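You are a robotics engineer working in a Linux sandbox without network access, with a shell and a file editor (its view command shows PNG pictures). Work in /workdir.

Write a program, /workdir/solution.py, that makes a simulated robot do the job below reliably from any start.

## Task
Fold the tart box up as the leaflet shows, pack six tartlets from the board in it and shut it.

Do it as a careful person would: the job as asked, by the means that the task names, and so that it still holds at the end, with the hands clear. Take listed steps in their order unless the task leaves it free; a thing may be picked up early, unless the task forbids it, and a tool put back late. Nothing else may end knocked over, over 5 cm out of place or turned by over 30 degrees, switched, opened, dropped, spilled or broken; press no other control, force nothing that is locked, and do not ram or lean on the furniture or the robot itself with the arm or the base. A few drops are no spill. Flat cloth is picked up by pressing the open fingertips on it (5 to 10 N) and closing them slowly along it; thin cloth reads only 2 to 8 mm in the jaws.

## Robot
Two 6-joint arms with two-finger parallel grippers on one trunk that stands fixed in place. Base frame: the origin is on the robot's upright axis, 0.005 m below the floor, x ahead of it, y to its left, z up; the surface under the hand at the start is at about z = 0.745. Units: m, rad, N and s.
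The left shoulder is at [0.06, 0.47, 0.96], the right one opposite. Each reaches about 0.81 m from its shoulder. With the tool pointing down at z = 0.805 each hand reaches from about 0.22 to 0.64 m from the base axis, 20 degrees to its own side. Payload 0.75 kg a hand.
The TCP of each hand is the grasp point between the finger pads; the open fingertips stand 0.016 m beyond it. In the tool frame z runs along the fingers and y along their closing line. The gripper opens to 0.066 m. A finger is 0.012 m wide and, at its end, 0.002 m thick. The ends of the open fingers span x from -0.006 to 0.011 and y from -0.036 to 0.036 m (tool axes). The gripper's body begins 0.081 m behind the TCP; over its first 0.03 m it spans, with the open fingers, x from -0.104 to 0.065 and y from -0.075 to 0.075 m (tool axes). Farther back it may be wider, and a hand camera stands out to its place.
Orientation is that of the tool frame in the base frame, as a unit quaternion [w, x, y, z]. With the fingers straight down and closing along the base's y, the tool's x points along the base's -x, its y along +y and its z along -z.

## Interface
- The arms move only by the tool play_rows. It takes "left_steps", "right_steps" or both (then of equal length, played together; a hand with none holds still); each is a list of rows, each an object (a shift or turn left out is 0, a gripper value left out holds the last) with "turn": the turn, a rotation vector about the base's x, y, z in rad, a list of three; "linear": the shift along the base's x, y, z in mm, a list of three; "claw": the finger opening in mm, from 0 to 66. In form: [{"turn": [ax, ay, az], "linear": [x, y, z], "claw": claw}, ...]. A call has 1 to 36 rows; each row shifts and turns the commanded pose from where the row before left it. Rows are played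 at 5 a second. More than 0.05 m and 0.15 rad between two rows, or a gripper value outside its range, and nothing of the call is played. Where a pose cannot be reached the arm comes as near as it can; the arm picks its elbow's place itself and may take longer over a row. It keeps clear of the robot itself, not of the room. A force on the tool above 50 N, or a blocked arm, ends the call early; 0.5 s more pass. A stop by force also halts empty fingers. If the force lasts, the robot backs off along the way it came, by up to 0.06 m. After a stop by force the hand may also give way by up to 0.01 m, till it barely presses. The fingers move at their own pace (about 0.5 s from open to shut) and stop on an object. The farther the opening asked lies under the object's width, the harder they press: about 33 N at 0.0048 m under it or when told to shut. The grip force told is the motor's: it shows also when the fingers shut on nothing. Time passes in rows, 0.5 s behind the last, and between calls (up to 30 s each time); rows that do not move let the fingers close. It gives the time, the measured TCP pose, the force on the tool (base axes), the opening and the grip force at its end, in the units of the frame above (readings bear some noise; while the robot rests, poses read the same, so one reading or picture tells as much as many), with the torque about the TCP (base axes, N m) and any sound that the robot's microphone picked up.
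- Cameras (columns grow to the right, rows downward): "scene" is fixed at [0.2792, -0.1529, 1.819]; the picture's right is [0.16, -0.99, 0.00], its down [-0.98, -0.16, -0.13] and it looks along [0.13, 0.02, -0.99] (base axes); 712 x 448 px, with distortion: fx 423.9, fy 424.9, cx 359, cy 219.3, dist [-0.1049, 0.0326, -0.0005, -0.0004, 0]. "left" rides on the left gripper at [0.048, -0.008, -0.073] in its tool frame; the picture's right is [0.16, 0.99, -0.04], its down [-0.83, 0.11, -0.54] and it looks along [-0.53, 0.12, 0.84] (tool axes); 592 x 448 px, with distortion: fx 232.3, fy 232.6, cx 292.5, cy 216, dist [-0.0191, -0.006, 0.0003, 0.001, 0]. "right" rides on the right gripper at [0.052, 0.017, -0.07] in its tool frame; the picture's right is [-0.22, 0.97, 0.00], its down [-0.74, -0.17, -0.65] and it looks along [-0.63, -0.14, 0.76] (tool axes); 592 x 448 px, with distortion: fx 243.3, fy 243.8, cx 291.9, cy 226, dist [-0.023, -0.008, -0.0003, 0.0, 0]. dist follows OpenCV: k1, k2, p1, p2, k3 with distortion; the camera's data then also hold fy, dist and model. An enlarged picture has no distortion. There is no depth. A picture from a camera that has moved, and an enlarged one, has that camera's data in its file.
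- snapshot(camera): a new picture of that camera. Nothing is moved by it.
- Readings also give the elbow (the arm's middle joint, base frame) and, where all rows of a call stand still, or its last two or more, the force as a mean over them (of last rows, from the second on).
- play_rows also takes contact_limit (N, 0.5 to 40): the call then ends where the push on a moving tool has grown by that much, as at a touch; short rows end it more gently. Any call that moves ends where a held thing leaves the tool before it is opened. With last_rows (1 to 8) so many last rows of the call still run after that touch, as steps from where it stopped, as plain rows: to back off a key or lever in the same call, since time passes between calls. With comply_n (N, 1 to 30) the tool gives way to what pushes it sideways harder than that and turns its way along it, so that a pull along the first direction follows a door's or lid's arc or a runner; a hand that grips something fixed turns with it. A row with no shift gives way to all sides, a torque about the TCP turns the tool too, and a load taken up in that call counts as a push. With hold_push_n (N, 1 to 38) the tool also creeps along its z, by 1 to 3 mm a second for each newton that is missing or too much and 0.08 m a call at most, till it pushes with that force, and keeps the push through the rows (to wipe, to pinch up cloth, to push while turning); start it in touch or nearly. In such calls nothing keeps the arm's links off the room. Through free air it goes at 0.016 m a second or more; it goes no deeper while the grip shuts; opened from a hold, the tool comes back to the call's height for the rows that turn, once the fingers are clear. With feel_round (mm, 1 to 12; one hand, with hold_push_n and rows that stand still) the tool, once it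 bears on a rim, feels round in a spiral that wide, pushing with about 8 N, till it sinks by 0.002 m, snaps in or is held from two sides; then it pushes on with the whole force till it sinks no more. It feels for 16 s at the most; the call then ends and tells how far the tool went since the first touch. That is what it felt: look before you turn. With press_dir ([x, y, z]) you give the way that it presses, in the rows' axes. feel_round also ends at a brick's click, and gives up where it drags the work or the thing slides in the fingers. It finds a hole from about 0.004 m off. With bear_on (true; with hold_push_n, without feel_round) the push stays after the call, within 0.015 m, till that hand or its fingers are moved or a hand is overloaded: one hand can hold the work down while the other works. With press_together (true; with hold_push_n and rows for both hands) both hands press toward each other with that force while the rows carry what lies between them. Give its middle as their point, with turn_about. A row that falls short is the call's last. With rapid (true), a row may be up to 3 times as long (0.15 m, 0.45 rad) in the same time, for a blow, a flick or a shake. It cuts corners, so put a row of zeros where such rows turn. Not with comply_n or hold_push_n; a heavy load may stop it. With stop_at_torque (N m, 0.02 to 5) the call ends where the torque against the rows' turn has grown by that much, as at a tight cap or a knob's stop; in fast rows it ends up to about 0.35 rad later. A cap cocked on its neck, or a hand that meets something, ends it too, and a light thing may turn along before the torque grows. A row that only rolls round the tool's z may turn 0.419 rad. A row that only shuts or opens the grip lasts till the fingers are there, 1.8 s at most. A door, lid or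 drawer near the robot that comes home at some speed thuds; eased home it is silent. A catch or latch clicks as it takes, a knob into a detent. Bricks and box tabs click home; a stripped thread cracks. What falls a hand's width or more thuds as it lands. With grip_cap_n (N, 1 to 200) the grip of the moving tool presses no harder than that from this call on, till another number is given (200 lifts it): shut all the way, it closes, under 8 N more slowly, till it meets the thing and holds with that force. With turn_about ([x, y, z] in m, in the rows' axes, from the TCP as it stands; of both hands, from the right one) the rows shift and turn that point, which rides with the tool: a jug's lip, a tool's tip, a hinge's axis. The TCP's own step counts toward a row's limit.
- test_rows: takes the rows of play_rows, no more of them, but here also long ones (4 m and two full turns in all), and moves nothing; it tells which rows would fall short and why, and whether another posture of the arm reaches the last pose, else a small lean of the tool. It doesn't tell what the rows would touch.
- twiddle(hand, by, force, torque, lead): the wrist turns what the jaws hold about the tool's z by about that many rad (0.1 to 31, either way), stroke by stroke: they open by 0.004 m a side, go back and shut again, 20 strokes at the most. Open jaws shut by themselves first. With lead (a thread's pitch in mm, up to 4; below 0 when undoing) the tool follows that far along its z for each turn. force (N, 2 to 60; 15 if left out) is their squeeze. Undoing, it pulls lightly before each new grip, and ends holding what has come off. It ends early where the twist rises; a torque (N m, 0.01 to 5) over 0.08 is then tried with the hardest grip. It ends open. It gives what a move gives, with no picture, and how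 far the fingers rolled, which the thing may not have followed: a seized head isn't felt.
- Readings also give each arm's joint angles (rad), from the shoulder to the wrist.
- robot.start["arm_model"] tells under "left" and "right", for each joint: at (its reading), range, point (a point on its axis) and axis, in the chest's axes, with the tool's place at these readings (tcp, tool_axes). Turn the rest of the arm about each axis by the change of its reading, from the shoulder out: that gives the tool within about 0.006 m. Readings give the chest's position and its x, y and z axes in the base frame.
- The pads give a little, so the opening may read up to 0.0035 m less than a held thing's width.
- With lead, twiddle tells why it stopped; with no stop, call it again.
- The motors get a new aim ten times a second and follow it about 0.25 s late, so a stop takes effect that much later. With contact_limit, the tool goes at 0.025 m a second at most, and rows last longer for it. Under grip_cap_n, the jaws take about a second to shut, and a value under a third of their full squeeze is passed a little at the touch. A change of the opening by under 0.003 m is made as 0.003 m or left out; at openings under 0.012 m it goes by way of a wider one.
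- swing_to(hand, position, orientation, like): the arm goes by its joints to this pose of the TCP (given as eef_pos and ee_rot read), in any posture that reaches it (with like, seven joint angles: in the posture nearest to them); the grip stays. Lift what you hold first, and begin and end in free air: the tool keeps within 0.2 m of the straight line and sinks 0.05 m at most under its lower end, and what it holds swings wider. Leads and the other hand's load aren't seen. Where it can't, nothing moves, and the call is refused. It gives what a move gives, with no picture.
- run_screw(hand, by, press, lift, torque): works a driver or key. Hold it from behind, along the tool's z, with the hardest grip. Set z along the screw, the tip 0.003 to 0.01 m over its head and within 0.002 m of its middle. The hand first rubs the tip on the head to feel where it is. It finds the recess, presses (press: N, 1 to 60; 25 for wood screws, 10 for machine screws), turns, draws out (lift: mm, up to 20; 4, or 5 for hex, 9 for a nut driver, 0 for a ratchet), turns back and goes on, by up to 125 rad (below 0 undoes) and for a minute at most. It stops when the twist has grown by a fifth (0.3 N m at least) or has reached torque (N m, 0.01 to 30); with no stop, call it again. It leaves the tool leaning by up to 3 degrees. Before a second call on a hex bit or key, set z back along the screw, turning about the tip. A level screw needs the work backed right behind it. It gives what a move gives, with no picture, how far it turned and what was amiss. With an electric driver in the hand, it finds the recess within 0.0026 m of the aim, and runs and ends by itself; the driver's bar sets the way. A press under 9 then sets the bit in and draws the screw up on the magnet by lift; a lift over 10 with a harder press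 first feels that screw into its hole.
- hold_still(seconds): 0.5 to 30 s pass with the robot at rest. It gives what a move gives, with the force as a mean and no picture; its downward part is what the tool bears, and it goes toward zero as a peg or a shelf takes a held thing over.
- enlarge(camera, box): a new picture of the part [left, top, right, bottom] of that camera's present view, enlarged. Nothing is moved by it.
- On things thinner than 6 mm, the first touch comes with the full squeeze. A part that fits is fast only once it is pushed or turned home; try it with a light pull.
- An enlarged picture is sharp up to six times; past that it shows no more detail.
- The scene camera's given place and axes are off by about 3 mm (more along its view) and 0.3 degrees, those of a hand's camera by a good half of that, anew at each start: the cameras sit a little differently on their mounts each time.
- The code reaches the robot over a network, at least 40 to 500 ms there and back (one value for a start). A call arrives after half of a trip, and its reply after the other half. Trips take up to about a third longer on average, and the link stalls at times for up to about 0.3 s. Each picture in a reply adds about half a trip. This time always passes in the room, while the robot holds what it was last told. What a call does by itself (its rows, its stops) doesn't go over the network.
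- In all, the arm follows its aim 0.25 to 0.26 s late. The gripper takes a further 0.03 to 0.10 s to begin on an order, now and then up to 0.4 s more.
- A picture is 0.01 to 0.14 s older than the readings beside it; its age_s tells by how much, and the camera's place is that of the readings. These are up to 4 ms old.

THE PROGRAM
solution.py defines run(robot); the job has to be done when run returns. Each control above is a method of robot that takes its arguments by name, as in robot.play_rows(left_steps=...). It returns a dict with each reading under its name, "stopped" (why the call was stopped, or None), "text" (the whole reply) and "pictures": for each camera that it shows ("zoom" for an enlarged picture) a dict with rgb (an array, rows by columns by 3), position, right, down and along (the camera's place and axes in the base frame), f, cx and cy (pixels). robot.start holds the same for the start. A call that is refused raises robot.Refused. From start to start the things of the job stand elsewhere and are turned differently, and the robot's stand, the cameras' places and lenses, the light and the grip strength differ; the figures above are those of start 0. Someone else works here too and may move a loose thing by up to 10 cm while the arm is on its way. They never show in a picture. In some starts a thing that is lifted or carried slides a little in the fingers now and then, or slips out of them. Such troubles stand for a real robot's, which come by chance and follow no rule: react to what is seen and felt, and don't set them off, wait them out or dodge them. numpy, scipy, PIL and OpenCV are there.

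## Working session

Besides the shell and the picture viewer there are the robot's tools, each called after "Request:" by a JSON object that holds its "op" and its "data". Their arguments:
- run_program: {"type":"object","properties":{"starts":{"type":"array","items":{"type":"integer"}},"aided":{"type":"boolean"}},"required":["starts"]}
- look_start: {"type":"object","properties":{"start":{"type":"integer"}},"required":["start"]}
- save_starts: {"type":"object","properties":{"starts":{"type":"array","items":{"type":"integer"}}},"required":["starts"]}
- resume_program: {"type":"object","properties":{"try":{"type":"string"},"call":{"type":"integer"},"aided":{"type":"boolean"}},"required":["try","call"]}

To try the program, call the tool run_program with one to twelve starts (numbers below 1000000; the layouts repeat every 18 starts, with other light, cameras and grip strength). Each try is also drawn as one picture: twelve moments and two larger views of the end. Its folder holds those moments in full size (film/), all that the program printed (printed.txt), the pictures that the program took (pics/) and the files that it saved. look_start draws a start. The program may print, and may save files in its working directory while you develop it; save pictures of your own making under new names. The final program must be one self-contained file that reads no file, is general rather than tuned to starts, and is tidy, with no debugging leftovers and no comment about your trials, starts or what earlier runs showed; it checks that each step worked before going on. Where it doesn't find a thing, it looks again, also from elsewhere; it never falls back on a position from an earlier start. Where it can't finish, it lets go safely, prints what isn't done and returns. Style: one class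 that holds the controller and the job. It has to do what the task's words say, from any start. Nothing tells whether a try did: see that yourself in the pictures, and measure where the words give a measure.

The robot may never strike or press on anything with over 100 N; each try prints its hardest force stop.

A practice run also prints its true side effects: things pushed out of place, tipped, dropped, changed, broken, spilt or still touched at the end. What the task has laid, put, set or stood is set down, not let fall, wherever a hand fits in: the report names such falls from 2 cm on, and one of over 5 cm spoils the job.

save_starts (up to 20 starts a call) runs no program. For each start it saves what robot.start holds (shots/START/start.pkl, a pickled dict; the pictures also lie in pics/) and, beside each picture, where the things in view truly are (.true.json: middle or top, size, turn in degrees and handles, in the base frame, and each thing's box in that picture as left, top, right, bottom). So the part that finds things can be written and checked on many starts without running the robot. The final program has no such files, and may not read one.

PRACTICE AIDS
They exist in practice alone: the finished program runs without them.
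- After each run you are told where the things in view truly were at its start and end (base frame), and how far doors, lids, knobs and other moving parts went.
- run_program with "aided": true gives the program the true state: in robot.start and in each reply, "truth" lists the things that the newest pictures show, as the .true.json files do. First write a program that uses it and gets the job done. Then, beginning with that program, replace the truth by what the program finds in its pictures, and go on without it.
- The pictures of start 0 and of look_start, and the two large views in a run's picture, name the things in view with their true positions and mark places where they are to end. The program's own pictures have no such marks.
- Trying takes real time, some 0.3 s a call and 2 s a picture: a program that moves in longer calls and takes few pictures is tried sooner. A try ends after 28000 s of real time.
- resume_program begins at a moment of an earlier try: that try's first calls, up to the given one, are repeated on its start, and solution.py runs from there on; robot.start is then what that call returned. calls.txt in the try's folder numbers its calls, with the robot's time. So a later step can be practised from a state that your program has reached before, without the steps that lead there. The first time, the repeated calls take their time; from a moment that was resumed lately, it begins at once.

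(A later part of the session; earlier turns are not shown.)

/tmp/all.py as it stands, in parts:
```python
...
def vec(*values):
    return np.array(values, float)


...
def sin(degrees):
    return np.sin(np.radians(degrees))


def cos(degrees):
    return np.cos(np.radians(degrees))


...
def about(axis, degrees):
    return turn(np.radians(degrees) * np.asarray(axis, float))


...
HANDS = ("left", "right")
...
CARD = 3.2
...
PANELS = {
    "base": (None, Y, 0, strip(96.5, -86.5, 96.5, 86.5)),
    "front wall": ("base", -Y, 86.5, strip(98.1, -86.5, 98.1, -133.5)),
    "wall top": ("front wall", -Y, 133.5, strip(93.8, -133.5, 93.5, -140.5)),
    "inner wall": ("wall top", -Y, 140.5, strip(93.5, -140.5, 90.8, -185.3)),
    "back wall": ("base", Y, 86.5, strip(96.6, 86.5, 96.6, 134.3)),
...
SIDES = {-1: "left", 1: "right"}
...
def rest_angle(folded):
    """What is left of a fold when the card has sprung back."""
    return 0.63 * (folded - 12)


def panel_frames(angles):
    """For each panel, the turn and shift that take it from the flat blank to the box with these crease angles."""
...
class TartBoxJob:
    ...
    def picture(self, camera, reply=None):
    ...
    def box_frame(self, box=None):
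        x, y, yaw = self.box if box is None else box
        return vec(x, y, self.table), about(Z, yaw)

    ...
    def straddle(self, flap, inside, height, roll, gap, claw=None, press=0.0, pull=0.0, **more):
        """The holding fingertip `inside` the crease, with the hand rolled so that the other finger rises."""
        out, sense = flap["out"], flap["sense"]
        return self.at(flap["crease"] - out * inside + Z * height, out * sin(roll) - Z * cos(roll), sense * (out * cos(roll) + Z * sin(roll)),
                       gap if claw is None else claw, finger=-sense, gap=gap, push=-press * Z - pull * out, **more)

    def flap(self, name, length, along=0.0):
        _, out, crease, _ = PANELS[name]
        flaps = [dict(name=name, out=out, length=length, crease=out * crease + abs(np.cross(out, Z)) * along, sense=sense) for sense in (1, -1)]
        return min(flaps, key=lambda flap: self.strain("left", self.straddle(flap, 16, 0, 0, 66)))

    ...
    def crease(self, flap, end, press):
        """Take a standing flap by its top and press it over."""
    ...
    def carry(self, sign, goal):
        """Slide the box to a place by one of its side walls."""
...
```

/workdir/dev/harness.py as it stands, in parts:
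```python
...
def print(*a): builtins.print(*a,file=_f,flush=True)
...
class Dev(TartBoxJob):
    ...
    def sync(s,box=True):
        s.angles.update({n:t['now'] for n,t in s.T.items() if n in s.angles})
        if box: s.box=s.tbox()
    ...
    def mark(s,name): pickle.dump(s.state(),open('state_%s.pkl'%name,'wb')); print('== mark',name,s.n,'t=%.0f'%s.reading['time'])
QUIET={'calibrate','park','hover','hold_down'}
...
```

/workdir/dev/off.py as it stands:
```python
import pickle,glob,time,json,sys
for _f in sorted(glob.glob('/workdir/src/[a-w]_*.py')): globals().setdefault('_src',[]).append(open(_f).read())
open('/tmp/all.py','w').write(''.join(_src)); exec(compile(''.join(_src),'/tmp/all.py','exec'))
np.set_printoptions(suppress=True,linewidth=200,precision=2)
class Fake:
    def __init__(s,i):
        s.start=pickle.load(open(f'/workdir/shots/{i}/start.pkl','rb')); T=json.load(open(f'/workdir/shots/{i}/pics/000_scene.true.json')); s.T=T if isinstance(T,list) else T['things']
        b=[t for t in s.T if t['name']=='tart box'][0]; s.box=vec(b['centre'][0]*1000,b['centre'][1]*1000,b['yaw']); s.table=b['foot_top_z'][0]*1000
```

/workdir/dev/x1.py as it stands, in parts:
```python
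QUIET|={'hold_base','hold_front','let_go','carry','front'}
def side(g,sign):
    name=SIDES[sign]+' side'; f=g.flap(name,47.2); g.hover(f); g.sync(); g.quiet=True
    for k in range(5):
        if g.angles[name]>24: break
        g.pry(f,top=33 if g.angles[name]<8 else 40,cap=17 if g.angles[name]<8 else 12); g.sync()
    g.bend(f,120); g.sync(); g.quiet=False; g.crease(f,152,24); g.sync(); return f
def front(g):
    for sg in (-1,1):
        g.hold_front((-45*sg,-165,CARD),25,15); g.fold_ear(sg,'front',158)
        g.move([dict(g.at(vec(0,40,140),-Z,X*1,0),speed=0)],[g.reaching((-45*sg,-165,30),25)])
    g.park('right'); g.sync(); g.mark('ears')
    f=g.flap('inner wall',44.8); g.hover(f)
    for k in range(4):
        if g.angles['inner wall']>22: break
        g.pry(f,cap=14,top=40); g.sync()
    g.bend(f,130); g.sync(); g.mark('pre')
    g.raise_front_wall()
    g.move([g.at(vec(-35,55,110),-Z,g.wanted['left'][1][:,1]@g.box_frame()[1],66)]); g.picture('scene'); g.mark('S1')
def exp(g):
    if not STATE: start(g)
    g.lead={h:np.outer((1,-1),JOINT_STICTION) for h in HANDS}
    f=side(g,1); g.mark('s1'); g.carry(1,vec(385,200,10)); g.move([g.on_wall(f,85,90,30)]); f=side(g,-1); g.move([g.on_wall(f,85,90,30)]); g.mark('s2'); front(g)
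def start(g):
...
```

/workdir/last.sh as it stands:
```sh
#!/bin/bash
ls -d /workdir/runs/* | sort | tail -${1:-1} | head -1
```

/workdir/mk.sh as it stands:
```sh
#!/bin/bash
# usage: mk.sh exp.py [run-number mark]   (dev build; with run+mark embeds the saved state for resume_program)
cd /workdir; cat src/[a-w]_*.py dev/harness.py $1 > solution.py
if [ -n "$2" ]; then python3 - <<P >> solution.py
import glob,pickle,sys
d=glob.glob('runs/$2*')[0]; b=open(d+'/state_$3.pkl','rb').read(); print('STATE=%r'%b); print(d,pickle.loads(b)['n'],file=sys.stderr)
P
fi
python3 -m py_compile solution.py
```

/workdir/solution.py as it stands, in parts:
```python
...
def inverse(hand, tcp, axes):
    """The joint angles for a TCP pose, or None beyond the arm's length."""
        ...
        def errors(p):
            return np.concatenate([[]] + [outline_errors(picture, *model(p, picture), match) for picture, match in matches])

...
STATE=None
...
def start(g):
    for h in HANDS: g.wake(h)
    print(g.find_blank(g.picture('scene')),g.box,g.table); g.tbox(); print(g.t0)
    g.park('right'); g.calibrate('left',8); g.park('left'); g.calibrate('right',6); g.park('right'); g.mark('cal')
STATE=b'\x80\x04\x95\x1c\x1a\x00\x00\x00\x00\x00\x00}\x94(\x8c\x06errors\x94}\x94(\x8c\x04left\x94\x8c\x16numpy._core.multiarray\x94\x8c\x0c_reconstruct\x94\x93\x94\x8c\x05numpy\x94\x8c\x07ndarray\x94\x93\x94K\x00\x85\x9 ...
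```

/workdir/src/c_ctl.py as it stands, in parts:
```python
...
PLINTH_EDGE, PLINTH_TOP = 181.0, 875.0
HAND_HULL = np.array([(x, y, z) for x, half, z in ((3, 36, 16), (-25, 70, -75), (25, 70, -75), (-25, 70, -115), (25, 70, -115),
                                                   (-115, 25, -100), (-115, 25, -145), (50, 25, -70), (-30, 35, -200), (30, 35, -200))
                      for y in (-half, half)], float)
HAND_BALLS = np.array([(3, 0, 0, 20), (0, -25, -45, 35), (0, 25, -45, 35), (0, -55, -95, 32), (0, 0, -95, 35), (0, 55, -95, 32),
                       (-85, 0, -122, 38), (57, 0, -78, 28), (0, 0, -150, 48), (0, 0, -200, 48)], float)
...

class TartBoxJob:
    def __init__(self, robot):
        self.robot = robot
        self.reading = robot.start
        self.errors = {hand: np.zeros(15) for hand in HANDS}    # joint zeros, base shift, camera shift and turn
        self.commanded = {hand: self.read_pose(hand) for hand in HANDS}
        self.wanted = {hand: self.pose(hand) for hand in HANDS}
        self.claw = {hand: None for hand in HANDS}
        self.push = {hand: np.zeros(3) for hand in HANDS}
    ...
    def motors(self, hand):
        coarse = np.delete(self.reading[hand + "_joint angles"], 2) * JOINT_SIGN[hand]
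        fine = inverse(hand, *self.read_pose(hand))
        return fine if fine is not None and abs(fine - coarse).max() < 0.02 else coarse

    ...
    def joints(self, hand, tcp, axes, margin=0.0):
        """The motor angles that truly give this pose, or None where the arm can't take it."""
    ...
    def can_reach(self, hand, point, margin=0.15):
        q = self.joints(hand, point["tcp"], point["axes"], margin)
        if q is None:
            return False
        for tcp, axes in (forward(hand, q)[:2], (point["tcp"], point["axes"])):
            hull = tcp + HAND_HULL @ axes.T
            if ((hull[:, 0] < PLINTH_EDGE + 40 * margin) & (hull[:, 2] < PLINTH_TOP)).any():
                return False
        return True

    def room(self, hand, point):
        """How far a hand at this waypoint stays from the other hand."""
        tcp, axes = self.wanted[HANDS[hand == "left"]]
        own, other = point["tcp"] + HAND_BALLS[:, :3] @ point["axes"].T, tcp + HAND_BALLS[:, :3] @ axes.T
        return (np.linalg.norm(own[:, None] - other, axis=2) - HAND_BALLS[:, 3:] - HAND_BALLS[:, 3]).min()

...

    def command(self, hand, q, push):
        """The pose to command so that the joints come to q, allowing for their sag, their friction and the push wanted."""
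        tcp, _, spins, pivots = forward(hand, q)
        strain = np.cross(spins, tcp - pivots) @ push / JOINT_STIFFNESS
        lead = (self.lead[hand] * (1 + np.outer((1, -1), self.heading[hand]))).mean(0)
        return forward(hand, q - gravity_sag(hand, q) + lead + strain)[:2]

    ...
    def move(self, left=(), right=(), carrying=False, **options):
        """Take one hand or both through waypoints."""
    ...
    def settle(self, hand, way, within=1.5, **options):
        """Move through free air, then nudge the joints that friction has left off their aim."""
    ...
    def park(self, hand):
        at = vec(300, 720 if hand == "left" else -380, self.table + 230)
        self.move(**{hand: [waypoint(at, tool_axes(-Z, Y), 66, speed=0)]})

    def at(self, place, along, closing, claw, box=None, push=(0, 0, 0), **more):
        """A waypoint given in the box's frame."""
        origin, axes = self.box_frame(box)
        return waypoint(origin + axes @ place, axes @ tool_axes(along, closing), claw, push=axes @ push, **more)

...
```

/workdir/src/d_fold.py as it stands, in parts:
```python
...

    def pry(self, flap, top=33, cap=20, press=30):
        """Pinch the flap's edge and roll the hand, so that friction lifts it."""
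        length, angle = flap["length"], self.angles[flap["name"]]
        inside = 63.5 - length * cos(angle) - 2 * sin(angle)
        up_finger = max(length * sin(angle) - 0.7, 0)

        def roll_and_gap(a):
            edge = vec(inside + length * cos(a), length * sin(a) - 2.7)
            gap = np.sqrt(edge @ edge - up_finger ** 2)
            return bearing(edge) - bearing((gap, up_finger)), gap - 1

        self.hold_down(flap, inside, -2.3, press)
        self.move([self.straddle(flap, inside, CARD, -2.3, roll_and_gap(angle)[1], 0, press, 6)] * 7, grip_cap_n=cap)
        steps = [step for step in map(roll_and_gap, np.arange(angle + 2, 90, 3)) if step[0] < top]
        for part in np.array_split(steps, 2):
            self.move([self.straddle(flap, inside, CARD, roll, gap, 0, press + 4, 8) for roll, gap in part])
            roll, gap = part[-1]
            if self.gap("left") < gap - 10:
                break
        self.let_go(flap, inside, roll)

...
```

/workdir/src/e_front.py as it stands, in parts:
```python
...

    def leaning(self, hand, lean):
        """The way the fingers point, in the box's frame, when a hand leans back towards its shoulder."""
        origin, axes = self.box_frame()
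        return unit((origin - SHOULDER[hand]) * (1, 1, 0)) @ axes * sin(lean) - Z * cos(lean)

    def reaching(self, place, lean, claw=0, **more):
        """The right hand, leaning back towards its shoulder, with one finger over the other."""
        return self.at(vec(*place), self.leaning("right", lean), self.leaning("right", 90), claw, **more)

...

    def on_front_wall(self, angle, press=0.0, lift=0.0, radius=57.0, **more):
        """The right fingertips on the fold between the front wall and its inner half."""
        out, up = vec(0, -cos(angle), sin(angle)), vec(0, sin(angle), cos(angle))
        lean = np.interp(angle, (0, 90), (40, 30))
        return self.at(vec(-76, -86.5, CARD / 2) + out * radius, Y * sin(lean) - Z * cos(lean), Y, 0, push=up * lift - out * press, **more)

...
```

```bash
cd /workdir && python3 - <<'E'
s=open('/workdir/src/c_ctl.py').read()
a=s.index('    def room(self'); b=s.index('    def command(self')
s=s[:a]+'''    def effort(self, hand, way):
        """How awkward a way is: out of reach, near the arm's limits, much leaning, or much turning of the wrist."""
        if not all(self.can_reach(hand, point, 0.0) for point in way):
            return 1000.0
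        wrist = abs(self.joints(hand, way[0]["tcp"], way[0]["axes"]) - self.motors(hand)).max()
        tight = not all(self.can_reach(hand, point) for point in way)
        return 3 * wrist + 20 * tight + 40 * np.hypot(*way[0]["axes"][:2, 2])

    def best_ways(self, **choices):
        """Of several ways for one hand or both: those of least effort that keep the hands apart."""
        ways = [choices.get(hand) or [[dict(tcp=self.wanted[hand][0], axes=self.wanted[hand][1])]] for hand in HANDS]
        cost = np.add.outer(*([self.effort(hand, way) for way in own] for hand, own in zip(HANDS, ways)))
        room = np.array([[room_between(left, right) for right in map(hand_balls, ways[1])] for left in map(hand_balls, ways[0])])
        best = np.unravel_index((cost - 0.5 * np.minimum(room, 70) - 3 * np.minimum(room, 25)).argmin(), cost.shape)
        chosen = [own[k] for hand, own, k in zip(HANDS, ways, best) if hand in choices]
        return chosen if len(chosen) > 1 else chosen[0]

'''+s[b:]
s=s.replace('''class TartBoxJob:''','''def hand_balls(way):
    return np.array([point["tcp"] + HAND_BALLS[:, :3] @ point["axes"].T for point in way])


def room_between(left, right):
    return (np.linalg.norm(left[:, None, :, None] - right[None, :, None], axis=-1) - HAND_BALLS[:, 3:] - HAND_BALLS[:, 3]).min()


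class TartBoxJob:''')
open('/workdir/src/c_ctl.py','w').write(s)
s=open('/workdir/src/e_front.py').read()
a=s.index('    def reaching(self'); b=s.index('    def on_front_wall')
s=s[:a]+'''    def pressing(self, hand, place, lean, closing, claw, press):
        """The way down to press the box on the table."""
        along = self.leaning(hand, lean)
        along -= closing * (along @ closing) * (claw > 0)
        return [self.at(vec(*place, height), along, closing, claw, push=-Z * push, speed=speed)
                for height, push, speed in ((90, 0, 0), (12, 0, 25), (CARD, 0, 5), (CARD, press / 2, 5), (CARD, press, 5))]

    def press(self, hand, way):
        self.settle(hand, way[:2], within=3, grip_cap_n=200)
        self.move(**{hand: way[2:]})

    def round_ear(self, sign, end, far):
        """Ways to push an ear round with the shut fingers. They lean so as to touch it low down, which spares the side wall."""
        name = f"{SIDES[sign]} {end} ear"
        way = []
        for angle in np.r_[np.linspace(-25, far, 14), far, np.linspace(far, rest_angle(far) - 18, 13)]:
            axes, shift = panel_frames({**self.angles, name: angle})[name]
            lean = np.interp(angle, (50, 120), (0, 20))
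            reach = abs(PANELS[name][3][1][1]) - 13
            way.append((axes @ (vec(111 * sign, 0, 0.4 * lean - 12) + PANELS[name][1] * reach) + shift, about(Y, -sign * lean)))
        way = [(way[0][0] + Z * 70, way[0][1])] + way + [(way[-1][0] + Z * 70, way[-1][1])]
        return [[self.at(place, tilt @ self.leaning("left", lean), about(Z, yaw)[0], 0) for place, tilt in way]
                for lean in (0, 10, 20) for yaw in range(0, 360, 30)]

    def fold_ear(self, sign, end, far):
        holds = [self.pressing("right", (-sign * x, -170), lean, about(Z, yaw)[0], 0, 15) for x in (35, 70) for lean in (20, 30, 40)
                 for yaw in range(0, 360, 45)]
        way, hold = self.best_ways(left=self.round_ear(sign, end, far), right=holds)
        self.press("right", hold)
        self.move([dict(way[0], speed=0)] + way[1:16], grip_cap_n=200)
        self.move(way[16:])
        return hold

    def hold_base(self, x, y, press):
        self.press("left", self.best_ways(left=[self.pressing("left", (x, y), lean, closing, 66, press) for closing in (X, -X) for lean in (10, 20)]))

'''+s[b:]
open('/workdir/src/e_front.py','w').write(s)
s=open('/workdir/src/c_ctl.py').read()
s=s.replace('''            if ((hull[:, 0] < PLINTH_EDGE + 40 * margin) & (hull[:, 2] < PLINTH_TOP)).any():
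                return False
        return True''','''            if ((hull[:, 0] < PLINTH_EDGE + 40 * margin) & (hull[:, 2] < PLINTH_TOP)).any():
                return False
        return hull[2:, 2].min() > self.table + 10''')
open('/workdir/src/c_ctl.py','w').write(s)
s=open('/workdir/dev/x1.py').read()
a=s.index("        g.hold_front"); b=s.index("    g.park('right'); g.sync(); g.mark('ears')")
s=s[:a]+'''        h=g.fold_ear(sg,'front',158)
        g.move([dict(g.at(vec(0,40,140),-Z,X*1,0),speed=0)],[dict(h[0],speed=20)])
'''+s[b:]
s=s.replace("QUIET|={","QUIET|={'press',").replace("    f=side(g,1)","    if g.angles['left side']>50: return front(g)\n    f=side(g,1)")
open('/workdir/dev/x1.py','w').write(s)
s=open('/workdir/src/d_fold.py').read()
s=s.replace("def pry(self, flap, top=33, cap=20, press=30):","def pry(self, flap, top=33, cap=20, press=30, pull=7):").replace("0, press, 6)] * 7","0, press, pull - 1)] * 7").replace("press + 4, 8)","press + 4, pull + 1)")
open('/workdir/src/d_fold.py','w').write(s)
E
sed -i 's/g.pry(f,cap=14,top=40)/g.pry(f,cap=14,top=40,press=34,pull=4)/' dev/x1.py; ./mk.sh dev/x1.py 044 s2
```

```text
runs/044_start12 98
```

Request:
{"op": "resume_program", "data": {"try": "044_start12", "call": 98, "aided": true}}

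```text
start 12: the program ran to its end; ended at 309 s after 21 calls; force stops 0; side effects: tart box front is still touched; tart box inner is still touched; tart box left back ear is still touched; picture: runs/045_start12/film.png
truly, at the start (base frame, m): tart box middle [0.401, 0.203, 0.748], turned 17.0 degrees; tartlet middle [0.444, -0.282, 0.769], turned -179.0 degrees; tart box inside top [0.4, 0.205, 0.75], turned 17.0 degrees; tartlet middle [0.501, -0.198, 0.769], turned -59.0 degrees; tartlet middle [0.411, -0.204, 0.769], turned -67.0 degrees; tartlet middle [0.58, -0.148, 0.769], turned 57.0 degrees; tartlet middle [0.498, -0.091, 0.769], turned -15.0 degrees; tartlet middle [0.424, -0.144, 0.769], turned 8.0 degrees; tart box left front ear middle [0.319, 0.06, 0.748], turned to -0.0 degrees (shut 90.0, open 0.0); board middle [0.479, -0.18, 0.753], turned -45.0 degrees; tart box left side middle [0.286, 0.168, 0.748], turned to 0.0 degrees (shut 90.0, open 0.0); tart box front wall middle [0.433, 0.098, 0.748], turned to -0.0 degrees (shut 90.0, open 0.0); tart box wall top middle [0.441, 0.072, 0.748], turned to -0.0 degrees (shut 90.0, open 0.0); tart box inner wall middle [0.449, 0.047, 0.748], turned to 0.0 degrees (shut 90.0, open 0.0); tart box left back ear middle [0.254, 0.272, 0.748], turned to 0.0 degrees (shut 90.0, open 0.0); tart box right front ear middle [0.549, 0.131, 0.748], turned to -0.0 degrees (shut 90.0, open 0.0)
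truly, at the end (base frame, m): tart box middle [0.313, 0.226, 0.748], turned 18.0 degrees; tartlet middle [0.444, -0.282, 0.769], turned -179.0 degrees; tart box inside top [0.312, 0.228, 0.75], turned 18.0 degrees; tartlet middle [0.501, -0.198, 0.769], turned -59.0 degrees; tartlet middle [0.411, -0.204, 0.769], turned -67.0 degrees; tartlet middle [0.58, -0.148, 0.769], turned 57.0 degrees; tartlet middle [0.498, -0.091, 0.769], turned -15.0 degrees; tartlet middle [0.424, -0.144, 0.769], turned 8.0 degrees; tart box inner wall middle [0.363, 0.074, 0.761], turned to 17.2 degrees (shut 90.0, open 0.0); tart box front wall middle [0.347, 0.121, 0.748], turned to -0.1 degrees (shut 90.0, open 0.0); tart box right front ear middle [0.444, 0.151, 0.771], turned to 4.4 degrees (shut 90.0, open 0.0); tart box left front ear middle [0.252, 0.088, 0.771], turned to 4.2 degrees (shut 90.0, open 0.0); tart box right side middle [0.411, 0.258, 0.771], turned to 73.7 degrees (shut 90.0, open 0.0); tart box left side middle [0.215, 0.194, 0.771], turned to 74.1 degrees (shut 90.0, open 0.0); tart box back wall middle [0.278, 0.331, 0.748], turned to -0.0 degrees (shut 90.0, open 0.0); tart box right back ear middle [0.379, 0.363, 0.77], turned to -6.5 degrees (shut 90.0, open 0.0)
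truly, parts that move: tart box left front ear turns from 90 (shut) to 0 (open) degrees: -0 at the start, -14.4 to 4.2 on the way, 4.2 at the end; tart box left side turns from 90 (shut) to 0 (open) degrees: 0 at the start, 0 to 143.7 on the way, 74.1 at the end; tart box front wall turns from 90 (shut) to 0 (open) degrees: -0 at the start, -1.2 to 0.2 on the way, -0.1 at the end; tart box wall top turns from 90 (shut) to 0 (open) degrees: -0 at the start, -0 to 12.4 on the way, 12.4 at the end; tart box inner wall turns from 90 (shut) to 0 (open) degrees: 0 at the start, 0 to 17.2 on the way, 17.2 at the end; tart box left back ear turns from 90 (shut) to 0 (open) degrees: 0 at the start, -14.6 to 6.8 on the way, 6.8 at the end; tart box right front ear turns from 90 (shut) to 0 (open) degrees: -0 at the start, -15.8 to 14 on the way, 4.4 at the end; tart box lid flap turns from 90 (shut) to 0 (open) degrees: 0 at the start, 0 to 0 on the way, 0 at the end
```

```bash
cd /workdir && cat $(./last.sh)/out.txt
```

```text
102 fold_ear: L(-80.9 -45.3 20.0) F(3 -5 -3) g0.0/26 box=(27 9 -8) lfe=4 ls=110
103 fold_ear: L(-59.6 -110.3 94.0) F(-1 -1 -3) g0.0/26 box=(26 8 -7) ls=77 fw=-1 iw=1
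108 fold_ear: L(80.8 -43.9 20.4) F(1 1 3) g0.0/26 box=(-59 46 18) fw=0 rfe=14 rs=95
109 fold_ear: L(60.3 -108.6 91.6) F(1 -2 -3) g0.0/26 box=(-70 31 8) rfe=4 rs=78
== mark ears 111 t=289
118 pry: L(0.1 -121.5 2.1)(0.1 -185.5 -0.2) F(4 -13 25) g62.1/13 box=(0 0 0) wt=1 lbe=5
119 pry: L(0.0 -121.7 2.2)(0.1 -180.7 21.9) F(5 -16 32) g60.2/13 ls=74 wt=12 iw=17 lbe=7 rs=74
TROUBLE the left arm can't reach there ['run', 'exp', 'front', 'pry', 'move', 'move', 'path']
== mark end 119 t=309
```

```bash
cd /workdir
python3 - <<'E'
s=open('/workdir/src/e_front.py').read()
a=s.index('    def round_ear(self'); b=s.index('    def hold_base')
s=s[:a]+'''    def on_ear(self, name, angle, up, claw, sense, lean, side=84.0, **more):
        """The fingertips astride an ear, near its free end."""
        wall, out = PANELS[name][:2]
        axes, shift = panel_frames({wall: side, name: angle})[name]
        place = axes @ (PANELS[wall][1] * (96.5 + up) + out * (abs(PANELS[name][3][1][1]) - 17) + Z * CARD / 2) + shift
        along = self.leaning("left", lean) + Z - axes @ PANELS[wall][1]
        return self.at(place, along, axes[:, 2] * sense, claw, **more)

    def fold_ear(self, sign, end, far):
        name = f"{SIDES[sign]} {end} ear"
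        angle, side, rest = self.angles[name], self.angles[SIDES[sign] + " side"], rest_angle(far)
        steps = [(angle, 85, 30, side), (angle, 31, 30, side)] + [(angle, 31, 0, 84)] * 4
        steps += [(a, 31, 0, 84) for a in np.r_[np.linspace(angle, far, 12), far, np.linspace(far, rest, 8)]]
        steps += [(rest, 31, claw, 84) for claw in (0, 8, 14, 24, 24)] + [(rest, 85, 24, 84)]
        ways = [[self.on_ear(name, a, up, claw, sense, lean, side) for a, up, claw, side in steps] for sense in (1, -1) for lean in (0, 6, 12)]
        holds = [self.pressing("right", (-sign * x, -170), lean, about(Z, yaw)[0], 0, 15) for x in (35, 70) for lean in (20, 30, 40)
                 for yaw in range(0, 360, 45)]
        way, hold = self.best_ways(left=ways, right=holds)
        self.press("right", hold)
        self.settle("left", [dict(way[0], speed=0), way[1]], within=2.5, grip_cap_n=200)
        self.move(way[2:7])
        self.move(way[7:13])
        self.move(way[13:19])
        self.move(way[19:28])
        self.move(way[28:])
        return hold

'''+s[b:]
open('/workdir/src/e_front.py','w').write(s)
s=open('/workdir/dev/x1.py').read()
s=s.replace("    f=side(g,1); g.mark('s1'); g.carry(1,vec(385,200,10));","    if g.angles['right side']<50: side(g,1); g.mark('s1')\n    f=g.flap('right side',47.2); g.carry(1,vec(380,255,5));")
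open('/workdir/dev/x1.py','w').write(s)
E
./mk.sh dev/x1.py 044 s1
```

```text
runs/044_start12 62
```

Request:
{"op": "resume_program", "data": {"try": "044_start12", "call": 62, "aided": true}}

```text
start 12: the program ran to its end; ended at 172 s after 11 calls; force stops 0; side effects: none; picture: runs/046_start12/film.png
truly, at the start (base frame, m): tart box middle [0.401, 0.203, 0.748], turned 17.0 degrees; tartlet middle [0.444, -0.282, 0.769], turned -179.0 degrees; tart box inside top [0.4, 0.205, 0.75], turned 17.0 degrees; tartlet middle [0.501, -0.198, 0.769], turned -59.0 degrees; tartlet middle [0.411, -0.204, 0.769], turned -67.0 degrees; tartlet middle [0.58, -0.148, 0.769], turned 57.0 degrees; tartlet middle [0.498, -0.091, 0.769], turned -15.0 degrees; tartlet middle [0.424, -0.144, 0.769], turned 8.0 degrees; tart box left front ear middle [0.319, 0.06, 0.748], turned to -0.0 degrees (shut 90.0, open 0.0); board middle [0.479, -0.18, 0.753], turned -45.0 degrees; tart box left side middle [0.286, 0.168, 0.748], turned to 0.0 degrees (shut 90.0, open 0.0); tart box front wall middle [0.433, 0.098, 0.748], turned to -0.0 degrees (shut 90.0, open 0.0); tart box wall top middle [0.441, 0.072, 0.748], turned to -0.0 degrees (shut 90.0, open 0.0); tart box inner wall middle [0.449, 0.047, 0.748], turned to 0.0 degrees (shut 90.0, open 0.0); tart box left back ear middle [0.254, 0.272, 0.748], turned to 0.0 degrees (shut 90.0, open 0.0); tart box right front ear middle [0.549, 0.131, 0.748], turned to -0.0 degrees (shut 90.0, open 0.0)
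truly, at the end (base frame, m): tart box middle [0.377, 0.258, 0.748], turned 5.0 degrees; tartlet middle [0.444, -0.282, 0.769], turned -179.0 degrees; tart box inside top [0.377, 0.259, 0.75], turned 5.0 degrees; tartlet middle [0.501, -0.198, 0.769], turned -59.0 degrees; tartlet middle [0.411, -0.204, 0.769], turned -67.0 degrees; tartlet middle [0.58, -0.148, 0.769], turned 57.0 degrees; tartlet middle [0.498, -0.091, 0.769], turned -15.0 degrees; tartlet middle [0.424, -0.144, 0.769], turned 8.0 degrees; tart box left side middle [0.258, 0.246, 0.748], turned to -0.0 degrees (shut 90.0, open 0.0); tart box left back ear middle [0.248, 0.356, 0.748], turned to 0.2 degrees (shut 90.0, open 0.0); tart box front wall middle [0.388, 0.148, 0.748], turned to 0.0 degrees (shut 90.0, open 0.0); tart box back wall middle [0.367, 0.368, 0.748], turned to -0.0 degrees (shut 90.0, open 0.0); tart box wall top middle [0.39, 0.121, 0.748], turned to 0.0 degrees (shut 90.0, open 0.0); tart box inner wall middle [0.393, 0.095, 0.748], turned to -0.0 degrees (shut 90.0, open 0.0); tart box right side middle [0.479, 0.267, 0.771], turned to 77.5 degrees (shut 90.0, open 0.0); tart box left lid wing middle [0.247, 0.465, 0.748], turned to 0.0 degrees (shut 90.0, open 0.0)
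truly, parts that move: tart box left front ear turns from 90 (shut) to 0 (open) degrees: -0 at the start, -0 to 0.1 on the way, 0.1 at the end; tart box left side turns from 90 (shut) to 0 (open) degrees: 0 at the start, 0 to 0 on the way, -0 at the end; tart box front wall turns from 90 (shut) to 0 (open) degrees: -0 at the start, -0 to 0.2 on the way, 0 at the end; tart box wall top turns from 90 (shut) to 0 (open) degrees: -0 at the start, -0 to -0 on the way, 0 at the end; tart box inner wall turns from 90 (shut) to 0 (open) degrees: 0 at the start, 0 to 0 on the way, -0 at the end; tart box left back ear turns from 90 (shut) to 0 (open) degrees: 0 at the start, 0 to 0.2 on the way, 0.2 at the end; tart box right front ear turns from 90 (shut) to 0 (open) degrees: -0 at the start, -15.8 to -0 on the way, -6.3 at the end; tart box lid flap turns from 90 (shut) to 0 (open) degrees: 0 at the start, 0 to 0 on the way, 0 at the end
```

```bash
cd /workdir && cat $(./last.sh)/out.txt
```

```text
68 exp: L(101.9 2.4 87.6) F(4 -2 -2) g29.8/0 box=(-2 -3 0)
  !! ["left hand out of reach, approached as far as the arm can: row 5 (row 5: the arm would meet the robot's body; short by 0.007 m and 0.017 rad)"]
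TROUBLE an arm fell short ['run', 'exp', 'side', 'pry', 'hold_down', 'move', 'move']
== mark end 73 t=172
```

```bash
cd /workdir && sed -i 's/for tcp, axes in (forward(hand, q)\[:2\], (point\["tcp"\], point\["axes"\])):/for tcp, axes in (self.command(hand, q, point["push"]), (point["tcp"], point["axes"])):/; s/axes=self.wanted\[hand\]\[1\])\]\]/axes=self.wanted[hand][1], push=self.push[hand])]]/' src/c_ctl.py && sed -i 's/vec(380,255,5)/vec(397,265,0)/' dev/x1.py && cat > /tmp/t.py <<'E'
exec(open('/workdir/dev/off.py').read())
st=pickle.load(open(glob.glob('/workdir/runs/046*')[0]+'/state_end.pkl','rb'))
g=TartBoxJob(Fake(12)); g.__dict__.update(st)
f=g.flap('left side',47.2); print(g.box,g.table)
for F in (0,10,20,30):
    p=g.straddle(f,16.3,CARD,-2.3,66,press=F); t,a=g.command('left',g.joints('left',p['tcp'],p['axes']),p['push']); h=t+HAND_HULL@a.T; print(F,t,h[h[:,0].argmin()],g.can_reach('left',p,0),g.can_reach('left',p))
E
python3 /tmp/t.py; ./mk.sh dev/x1.py 044 s1
```

```text
[378.67 251.97   5.44] 751.2168850202689
0 [264.12 235.22 768.54] [184.31 255.21 878.  ] True False
10 [260.17 239.79 763.38] [181.88 258.01 874.24] True False
20 [256.15 244.43 758.37] [179.41 260.86 870.58] False False
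30 [252.08 249.13 753.51] [176.91 263.74 867.02] False Falseruns/044_start12 62
```

Request:
{"op": "resume_program", "data": {"try": "044_start12", "call": 62, "aided": true}}

```text
start 12: the program ran to its end; ended at 384 s after 85 calls; force stops 0; side effects: tart box is still touched; tart box inner is still touched; picture: runs/047_start12/film.png
truly, at the start (base frame, m): tart box middle [0.401, 0.203, 0.748], turned 17.0 degrees; tartlet middle [0.444, -0.282, 0.769], turned -179.0 degrees; tart box inside top [0.4, 0.205, 0.75], turned 17.0 degrees; tartlet middle [0.501, -0.198, 0.769], turned -59.0 degrees; tartlet middle [0.411, -0.204, 0.769], turned -67.0 degrees; tartlet middle [0.58, -0.148, 0.769], turned 57.0 degrees; tartlet middle [0.498, -0.091, 0.769], turned -15.0 degrees; tartlet middle [0.424, -0.144, 0.769], turned 8.0 degrees; tart box left front ear middle [0.319, 0.06, 0.748], turned to -0.0 degrees (shut 90.0, open 0.0); board middle [0.479, -0.18, 0.753], turned -45.0 degrees; tart box left side middle [0.286, 0.168, 0.748], turned to 0.0 degrees (shut 90.0, open 0.0); tart box front wall middle [0.433, 0.098, 0.748], turned to -0.0 degrees (shut 90.0, open 0.0); tart box wall top middle [0.441, 0.072, 0.748], turned to -0.0 degrees (shut 90.0, open 0.0); tart box inner wall middle [0.449, 0.047, 0.748], turned to 0.0 degrees (shut 90.0, open 0.0); tart box left back ear middle [0.254, 0.272, 0.748], turned to 0.0 degrees (shut 90.0, open 0.0); tart box right front ear middle [0.549, 0.131, 0.748], turned to -0.0 degrees (shut 90.0, open 0.0)
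truly, at the end (base frame, m): tart box middle [0.394, 0.271, 0.748], turned 2.0 degrees; tartlet middle [0.444, -0.282, 0.769], turned -179.0 degrees; tart box inside top [0.394, 0.273, 0.75], turned 2.0 degrees; tartlet middle [0.501, -0.198, 0.769], turned -59.0 degrees; tartlet middle [0.411, -0.204, 0.769], turned -67.0 degrees; tartlet middle [0.58, -0.148, 0.769], turned 57.0 degrees; tartlet middle [0.498, -0.091, 0.769], turned -15.0 degrees; tartlet middle [0.424, -0.144, 0.769], turned 8.0 degrees; tart box back wall middle [0.391, 0.381, 0.748], turned to 0.0 degrees (shut 90.0, open 0.0); tart box left front ear middle [0.323, 0.182, 0.778], turned to 82.2 degrees (shut 90.0, open 0.0); tart box inner wall middle [0.398, 0.124, 0.772], turned to 70.9 degrees (shut 90.0, open 0.0); tart box wall top middle [0.398, 0.134, 0.749], turned to 1.5 degrees (shut 90.0, open 0.0); tart box left back ear middle [0.288, 0.378, 0.771], turned to -3.3 degrees (shut 90.0, open 0.0); tart box left side middle [0.292, 0.268, 0.771], turned to 76.3 degrees (shut 90.0, open 0.0); tart box front wall middle [0.397, 0.161, 0.749], turned to 1.4 degrees (shut 90.0, open 0.0); tart box right side middle [0.496, 0.274, 0.771], turned to 77.6 degrees (shut 90.0, open 0.0)
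truly, parts that move: tart box left front ear turns from 90 (shut) to 0 (open) degrees: -0 at the start, -12.9 to 157.3 on the way, 82.2 at the end; tart box left side turns from 90 (shut) to 0 (open) degrees: 0 at the start, 0 to 143 on the way, 76.3 at the end; tart box front wall turns from 90 (shut) to 0 (open) degrees: -0 at the start, -5.1 to 1.4 on the way, 1.4 at the end; tart box wall top turns from 90 (shut) to 0 (open) degrees: -0 at the start, -0.1 to 13.8 on the way, 1.5 at the end; tart box inner wall turns from 90 (shut) to 0 (open) degrees: 0 at the start, 0 to 123.7 on the way, 70.9 at the end; tart box left back ear turns from 90 (shut) to 0 (open) degrees: 0 at the start, -13.1 to 0 on the way, -3.3 at the end; tart box right front ear turns from 90 (shut) to 0 (open) degrees: -0 at the start, -7.6 to 157.6 on the way, 82.3 at the end; tart box right side turns from 90 (shut) to 0 (open) degrees: 77.5 at the start, 77.1 to 92.3 on the way, 77.6 at the end
```

```bash
cd /workdir && cat $(./last.sh)/out.txt
```

```text
68 exp: L(104.9 0.8 88.5) F(8 -3 -2) g29.8/0 box=(-1 -4 1) rs=77
91 crease: L(-113.1 -1.4 33.2) F(-2 3 3) g35.8/0 box=(0 0 0) ls=60
92 crease: L(-112.2 -0.7 33.2) F(1 -3 -1) g35.8/0 
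93 crease: L(-112.7 -0.0 32.9) F(-0 -2 -0) g35.8/0 
94 crease: L(-109.0 -0.9 34.9) F(3 -0 7) g2.2/33 ls=70
95 crease: L(-66.0 -0.0 22.1) F(-1 1 29) g1.9/33 box=(2 -1 -1) lfe=-13 ls=143 lbe=-13
96 crease: L(-96.5 0.5 37.7) F(3 -2 -4) g1.9/33 box=(1 1 0) lfe=-3 ls=88 lbe=-3
97 crease: L(-97.0 -0.5 38.4) F(4 -3 -2) g23.7/0 box=(4 3 1) ls=76
98 exp: L(-104.5 1.1 92.0) F(0 -1 -4) g29.8/0 box=(0 0 0)
== mark s2 98 t=241
102 fold_ear: L(-104.6 -123.0 30.3) F(-1 4 3) g29.8/0 
103 fold_ear: L(-105.3 -123.6 30.4) F(-0 1 -3) g29.8/0 
104 fold_ear: L(-104.0 -126.7 32.7) F(1 2 -0) g29.8/0 
105 fold_ear: L(-105.2 -126.9 31.4) F(1 -3 -2) g29.8/0 
106 fold_ear: L(-105.6 -125.2 30.8) F(-3 2 -0) g1.9/33 lfe=-1 ls=74 fw=-1 iw=1
107 fold_ear: L(-57.1 -86.8 37.3) F(3 -4 -3) g2.6/33 lfe=85 ls=83
108 fold_ear: L(-86.5 -43.0 34.0) F(0 -1 0) g2.2/33 lfe=157 ls=76 fw=0 iw=0
109 fold_ear: L(-59.5 -81.6 38.1) F(-3 5 3) g2.6/32 lfe=92 ls=78
110 fold_ear: L(-63.7 -82.5 91.6) F(1 -0 -4) g24.3/0 lfe=82 ls=76
114 fold_ear: L(106.8 -128.8 34.8) F(1 -1 3) g30.1/0 box=(-0 -1 0)
115 fold_ear: L(104.8 -125.2 27.6) F(-8 6 2) g30.1/0 
116 fold_ear: L(112.2 -128.0 34.2) F(2 -2 -2) g30.1/0 
117 fold_ear: L(111.3 -127.2 30.8) F(11 -6 -2) g30.1/0 
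118 fold_ear: L(102.3 -126.1 30.7) F(6 -5 1) g1.9/33 box=(-0 -1 0)tilt1 fw=1 rfe=-8 bw=-1 rs=87
119 fold_ear: L(54.0 -89.9 33.9) F(6 -7 -4) g1.9/33 box=(-0 -2 0)tilt1 fw=-5 wt=1 iw=2 rfe=82 bw=1 rs=92
120 fold_ear: L(80.4 -46.3 34.0) F(-5 2 2) g1.9/33 box=(-0 -1 0)tilt1 wt=2 rfe=158 rs=89
121 fold_ear: L(55.6 -80.0 36.8) F(-2 3 0) g1.9/33 box=(-3 0 1)tilt1 fw=-4 wt=1 rfe=92 rs=86
122 fold_ear: L(60.9 -80.6 90.1) F(1 -0 -4) g24.0/0 box=(-3 0 1) fw=-1 wt=0 iw=1 rfe=82 bw=0 rs=78
== mark ears 124 t=313
128 pry: L(-2.3 -122.8 1.8)(-2.6 -185.5 -1.0) F(5 -10 26) g60.8/12 box=(0 0 0) fw=0 iw=0
129 pry: L(-2.6 -122.9 1.9)(-2.8 -180.8 21.5) F(6 -14 30) g59.2/13 wt=14 iw=14
130 pry: L(-2.6 -125.4 2.6)(-2.2 -168.3 37.1) F(4 -13 32) g53.1/11 wt=6 iw=48
134 pry: L(-2.1 -119.9 1.7)(-2.3 -181.1 -1.1) F(3 -10 28) g59.2/13 wt=1 iw=20
135 pry: L(-2.3 -120.1 2.1)(-2.5 -164.6 15.5) F(4 -9 33) g44.5/0 wt=12 iw=57
139 bend: L(-1.0 -118.4 2.6)(-0.8 -131.6 14.8) F(-1 -1 32) g16.0/0 wt=9 iw=124
140 bend: L(-1.3 -118.0 1.9)(-1.4 -163.8 1.6) F(-1 2 29) g43.8/0 box=(-1 0 0) wt=2 iw=66
== mark pre 141 t=370
145 raise_front_wall: R(-74.1 -152.6 5.5) F(-4 -8 2) g0.0/25 box=(0 0 0) wt=1
146 raise_front_wall: R(-75.5 -151.7 5.2) F(-2 -2 4) g0.0/26 
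147 raise_front_wall: R(-77.7 -141.3 4.3) F(-3 -16 2) g0.0/26 fw=1 wt=2 iw=71
TROUBLE the right arm can't reach there ['run', 'exp', 'front', 'raise_front_wall', 'move', 'move', 'path']
== mark end 147 t=384
```

```bash
cd /workdir
python3 - <<'E'
s=open('/workdir/src/e_front.py').read()
a=s.index('    def on_front_wall(self')
s=s[:a]+'''    def on_front_wall(self, posture, angle, press=0.0, lift=0.0, radius=57.0, **more):
        """The right fingertips on the fold between the front wall and its inner half."""
        out, up = vec(0, -cos(angle), sin(angle)), vec(0, sin(angle), cos(angle))
        along = self.leaning("right", np.interp(angle, (0, 90), (40, posture[0])))
        return self.at(vec(-76, -86.5, CARD / 2) + out * radius, along, about(Z, posture[1]) @ Y, 0, push=up * lift - out * press, **more)

    def raise_front_wall(self):
        self.hold_base(-35, 55, 30)
        steps = [(45, 0, 0, 130), (8, 0, 0, 75), (2, 0, 0, 66), (1, 0), (1, 6), (1, 12), (1, 12)]
        steps += [(angle, 12, 4) for angle in range(5, 86, 5)] + [(88, 20, 3)]
        way = self.best_ways(right=[[self.on_front_wall((lean, 0), *step) for step in steps] for lean in (25, 30, 35, 40, 45)])
        self.settle("right", [dict(way[0], speed=0)] + way[1:3], within=2.5, grip_cap_n=200)
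        self.move(right=way[3:])
'''
open('/workdir/src/e_front.py','w').write(s)
E
cat > dev/x4.py <<'E'
QUIET|={'press'}
def exp(g):
    g.sync(); g.raise_front_wall()
    g.move([g.at(vec(-35,55,110),-Z,g.wanted['left'][1][:,1]@g.box_frame()[1],66)]); g.mark('S1')
    def L(s,z,gap,sense=1,lean=8,claw=None,**k):
        return g.at(vec(66,s-86.5,z),-Z*cos(lean)-X*sin(lean),Y*sense,gap if claw is None else claw,finger=sense,gap=gap,**k)
    g.quiet=True; g.settle('left',[dict(L(40,130,40),speed=0),L(28,85,40)],within=3); g.quiet=False
    for a in range(75,136,15):
        g.move([L(34*sin(a),57+34*cos(a),40,push=(Y*cos(a)-Z*sin(a))*np.interp(a,(60,100),(2,8)),speed=4)])
    g.picture('left'); g.picture('right'); g.mark('S2')
E
./mk.sh dev/x4.py 047 pre
```

```text
runs/047_start12 141
```

Request:
{"op": "resume_program", "data": {"try": "047_start12", "call": 141, "aided": true}}

```text
start 12: the program ran to its end; ended at 377 s after 3 calls; force stops 0; side effects: tart box is still touched; picture: runs/048_start12/film.png
truly, at the start (base frame, m): tart box middle [0.401, 0.203, 0.748], turned 17.0 degrees; tartlet middle [0.444, -0.282, 0.769], turned -179.0 degrees; tart box inside top [0.4, 0.205, 0.75], turned 17.0 degrees; tartlet middle [0.501, -0.198, 0.769], turned -59.0 degrees; tartlet middle [0.411, -0.204, 0.769], turned -67.0 degrees; tartlet middle [0.58, -0.148, 0.769], turned 57.0 degrees; tartlet middle [0.498, -0.091, 0.769], turned -15.0 degrees; tartlet middle [0.424, -0.144, 0.769], turned 8.0 degrees; tart box left front ear middle [0.319, 0.06, 0.748], turned to -0.0 degrees (shut 90.0, open 0.0); board middle [0.479, -0.18, 0.753], turned -45.0 degrees; tart box left side middle [0.286, 0.168, 0.748], turned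 to 0.0 degrees (shut 90.0, open 0.0); tart box front wall middle [0.433, 0.098, 0.748], turned to -0.0 degrees (shut 90.0, open 0.0); tart box wall top middle [0.441, 0.072, 0.748], turned to -0.0 degrees (shut 90.0, open 0.0); tart box inner wall middle [0.449, 0.047, 0.748], turned to 0.0 degrees (shut 90.0, open 0.0); tart box left back ear middle [0.254, 0.272, 0.748], turned to 0.0 degrees (shut 90.0, open 0.0); tart box right front ear middle [0.549, 0.131, 0.748], turned to -0.0 degrees (shut 90.0, open 0.0)
truly, at the end (base frame, m): tart box middle [0.394, 0.271, 0.748], turned 2.0 degrees; tartlet middle [0.444, -0.282, 0.769], turned -179.0 degrees; tart box inside top [0.394, 0.273, 0.75], turned 2.0 degrees; tartlet middle [0.501, -0.198, 0.769], turned -59.0 degrees; tartlet middle [0.411, -0.204, 0.769], turned -67.0 degrees; tartlet middle [0.58, -0.148, 0.769], turned 57.0 degrees; tartlet middle [0.498, -0.091, 0.769], turned -15.0 degrees; tartlet middle [0.424, -0.144, 0.769], turned 8.0 degrees; tart box back wall middle [0.391, 0.381, 0.748], turned to 0.0 degrees (shut 90.0, open 0.0); tart box left side middle [0.292, 0.268, 0.771], turned to 76.3 degrees (shut 90.0, open 0.0); tart box left front ear middle [0.323, 0.182, 0.778], turned to 82.2 degrees (shut 90.0, open 0.0); tart box right side middle [0.496, 0.274, 0.771], turned to 77.6 degrees (shut 90.0, open 0.0); tart box right back ear middle [0.496, 0.383, 0.77], turned to -6.5 degrees (shut 90.0, open 0.0); tart box lid middle [0.388, 0.486, 0.748], turned to -0.0 degrees (shut 90.0, open 0.0); tart box front wall middle [0.397, 0.161, 0.748], turned to 0.0 degrees (shut 90.0, open 0.0); tart box left lid wing middle [0.278, 0.486, 0.748], turned to 0.1 degrees (shut 90.0, open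 0.0)
truly, parts that move: tart box left front ear turns from 90 (shut) to 0 (open) degrees: -0 at the start, -12.9 to 157.3 on the way, 82.2 at the end; tart box left side turns from 90 (shut) to 0 (open) degrees: 0 at the start, 0 to 143 on the way, 76.3 at the end; tart box front wall turns from 90 (shut) to 0 (open) degrees: -0 at the start, -5.1 to 1.2 on the way, 0 at the end; tart box wall top turns from 90 (shut) to 0 (open) degrees: -0 at the start, -0.1 to 13.8 on the way, 1.4 at the end; tart box inner wall turns from 90 (shut) to 0 (open) degrees: 0 at the start, 0 to 123.7 on the way, 66 at the end; tart box left back ear turns from 90 (shut) to 0 (open) degrees: 0 at the start, -13.1 to 0 on the way, -3.3 at the end; tart box right front ear turns from 90 (shut) to 0 (open) degrees: -0 at the start, -7.6 to 157.6 on the way, 82.3 at the end; tart box right side turns from 90 (shut) to 0 (open) degrees: 77.5 at the start, 77.1 to 92.3 on the way, 77.6 at the end
```

```bash
cd /workdir && cat $(./last.sh)/out.txt
```

```text
TROUBLE the right arm can't reach there ['run', 'exp', 'raise_front_wall', 'settle', 'move', 'move', 'path']
== mark end 144 t=377
```

```bash
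cd /workdir && cat > dev/dry.py <<'E'
# dry run of solution.py (with embedded STATE): checks reach / room only
import os,pickle,sys; os.chdir('/tmp'); G={}; exec(compile(open('/workdir/solution.py').read(),'/workdir/solution.py','exec'),G); globals().update({k:v for k,v in G.items() if k!='print'}); G['print']=lambda *a:None
class R: start=pickle.load(open('/workdir/shots/12/start.pkl','rb'))
class Dry(Dev):
    def pose(s,h,*a,**k): return s.wanted[h] if hasattr(s,'wanted') and not a else super().pose(h,*a,**k)
    def motors(s,h): return s.joints(h,*s.wanted[h]) if hasattr(s,'wanted') else super().motors(h)
    def gap(s,h): return s.claw[h] or 50
    def play(s,c,o):
        for h in c[-1]: s.claw[h]=c[-1][h][2]
        return [],None
    def move(s,left=(),right=(),**k):
        fr=sys._getframe(1); tag=(fr.f_back if fr.f_code.co_name=='settle' else fr); tag='%s:%d'%(tag.f_code.co_name,tag.f_lineno)
        W=[list(w) or [dict(tcp=s.wanted[h][0],axes=s.wanted[h][1],push=s.push[h])] for h,w in zip(HANDS,(left,right))]
        r=room_between(*map(hand_balls,W)); bad=[(h,i) for h,w in zip(HANDS,(left,right)) for i,p in enumerate(w) if not s.can_reach(h,p,0)]
        if r<15 or bad: print(tag,'room %.0f'%r,bad)
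        TartBoxJob.move(s,left,right,**k)
    def call(s,*a,**k): return s.reading
    sync=picture=mark=look=wake=lambda s,*a,**k:None
g=Dry(R); g.__dict__.update(pickle.loads(STATE))
try: exp(g); print('dry ok')
except Trouble as e: print('TROUBLE',e,['%s:%d'%(f.name,f.lineno) for f in traceback.extract_tb(e.__traceback__)])
E
python3 dev/dry.py; cat > /tmp/t.py <<'E'
exec(open('/workdir/dev/off.py').read())
st=pickle.load(open(glob.glob('/workdir/runs/047*')[0]+'/state_pre.pkl','rb'))
g=TartBoxJob(Fake(12)); g.__dict__.update(st); print(g.errors)
for lean in (25,30,35,40,45):
  for a in (1,45,88):
    p=g.on_front_wall((lean,0),a,12,4); print(lean,a,inverse('right',p['tcp']-g.errors['right'][6:9],p['axes']),g.can_reach('right',p,0))
E
python3 /tmp/t.py
```

```text
raise_front_wall:805 room 128 [('right', 0), ('right', 1), ('right', 2)]
TROUBLE the right arm can't reach there ['<module>:20', 'exp:868', 'raise_front_wall:805', 'settle:481', 'move:16', 'move:456', 'path:438']
{'left': array([-1.  ,  0.26, -0.24,  3.57,  2.66, -0.06,  9.27, -8.14,  4.3 ,  0.73,  0.8 ,  1.69,  0.16, -0.05, -0.01]), 'right': array([ -1.64,  -0.03,  -0.19,   5.19,   1.56,  -0.06,   7.06, -12.05,   4.25,   0.46,  -0.6 ,  -1.92,   0.07,  -0.24,   0.01])}
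25 1 [ 1.16  0.92  1.28 -0.06  0.24  1.06] False
25 45 [ 1.18  0.94  1.03 -0.03  0.61  1.08] True
25 88 None False
30 1 [ 1.16  0.92  1.28 -0.06  0.24  1.06] False
30 45 [ 1.18  0.92  1.09 -0.04  0.52  1.08] True
30 88 [ 1.2   1.15  0.53 -0.04  0.93  1.11] True
35 1 [ 1.16  0.92  1.28 -0.06  0.24  1.06] False
35 45 [ 1.18  0.9   1.15 -0.05  0.44  1.07] True
35 88 [ 1.21  1.05  0.77 -0.06  0.71  1.11] True
40 1 [ 1.16  0.92  1.29 -0.06  0.24  1.06] False
40 45 [ 1.18  0.89  1.2  -0.07  0.36  1.07] True
40 88 [ 1.21  1.    0.92 -0.08  0.53  1.1 ] True
45 1 [ 1.16  0.92  1.29 -0.06  0.24  1.06] False
45 45 [ 1.18  0.88  1.24 -0.09  0.28  1.08] False
45 88 [ 1.21  0.96  1.04 -0.13  0.36  1.12] True
```

```bash
cd /workdir && python3 - <<'E'
s=open('/workdir/src/e_front.py').read()
s=s.replace("def leaning(self, hand, lean):","def leaning(self, hand, lean, aside=0.0):").replace("(1, 1, 0)) @ axes * sin(lean) - Z * cos(lean)","(1, 1, 0)) @ axes @ about(Z, -aside) * sin(lean) - Z * cos(lean)")
s=s.replace('np.interp(angle, (0, 90), (40, posture[0])))','np.interp(angle, (0, 90), (38, posture[0])), posture[1])').replace("about(Z, posture[1]) @ Y, 0, push","Y, 0, push")
s=s.replace("[[self.on_front_wall((lean, 0), *step) for step in steps] for lean in (25, 30, 35, 40, 45)]","[[self.on_front_wall((lean, aside), *step) for step in steps] for lean in (25, 32, 39) for aside in (0, 15, 30)]")
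open('/workdir/src/e_front.py','w').write(s)
E
cat >> mk.sh <<'E'
if [ -n "$2" ]; then python3 dev/dry.py; fi
E
./mk.sh dev/x4.py 047 pre
```

```text
dry okruns/047_start12 141
```

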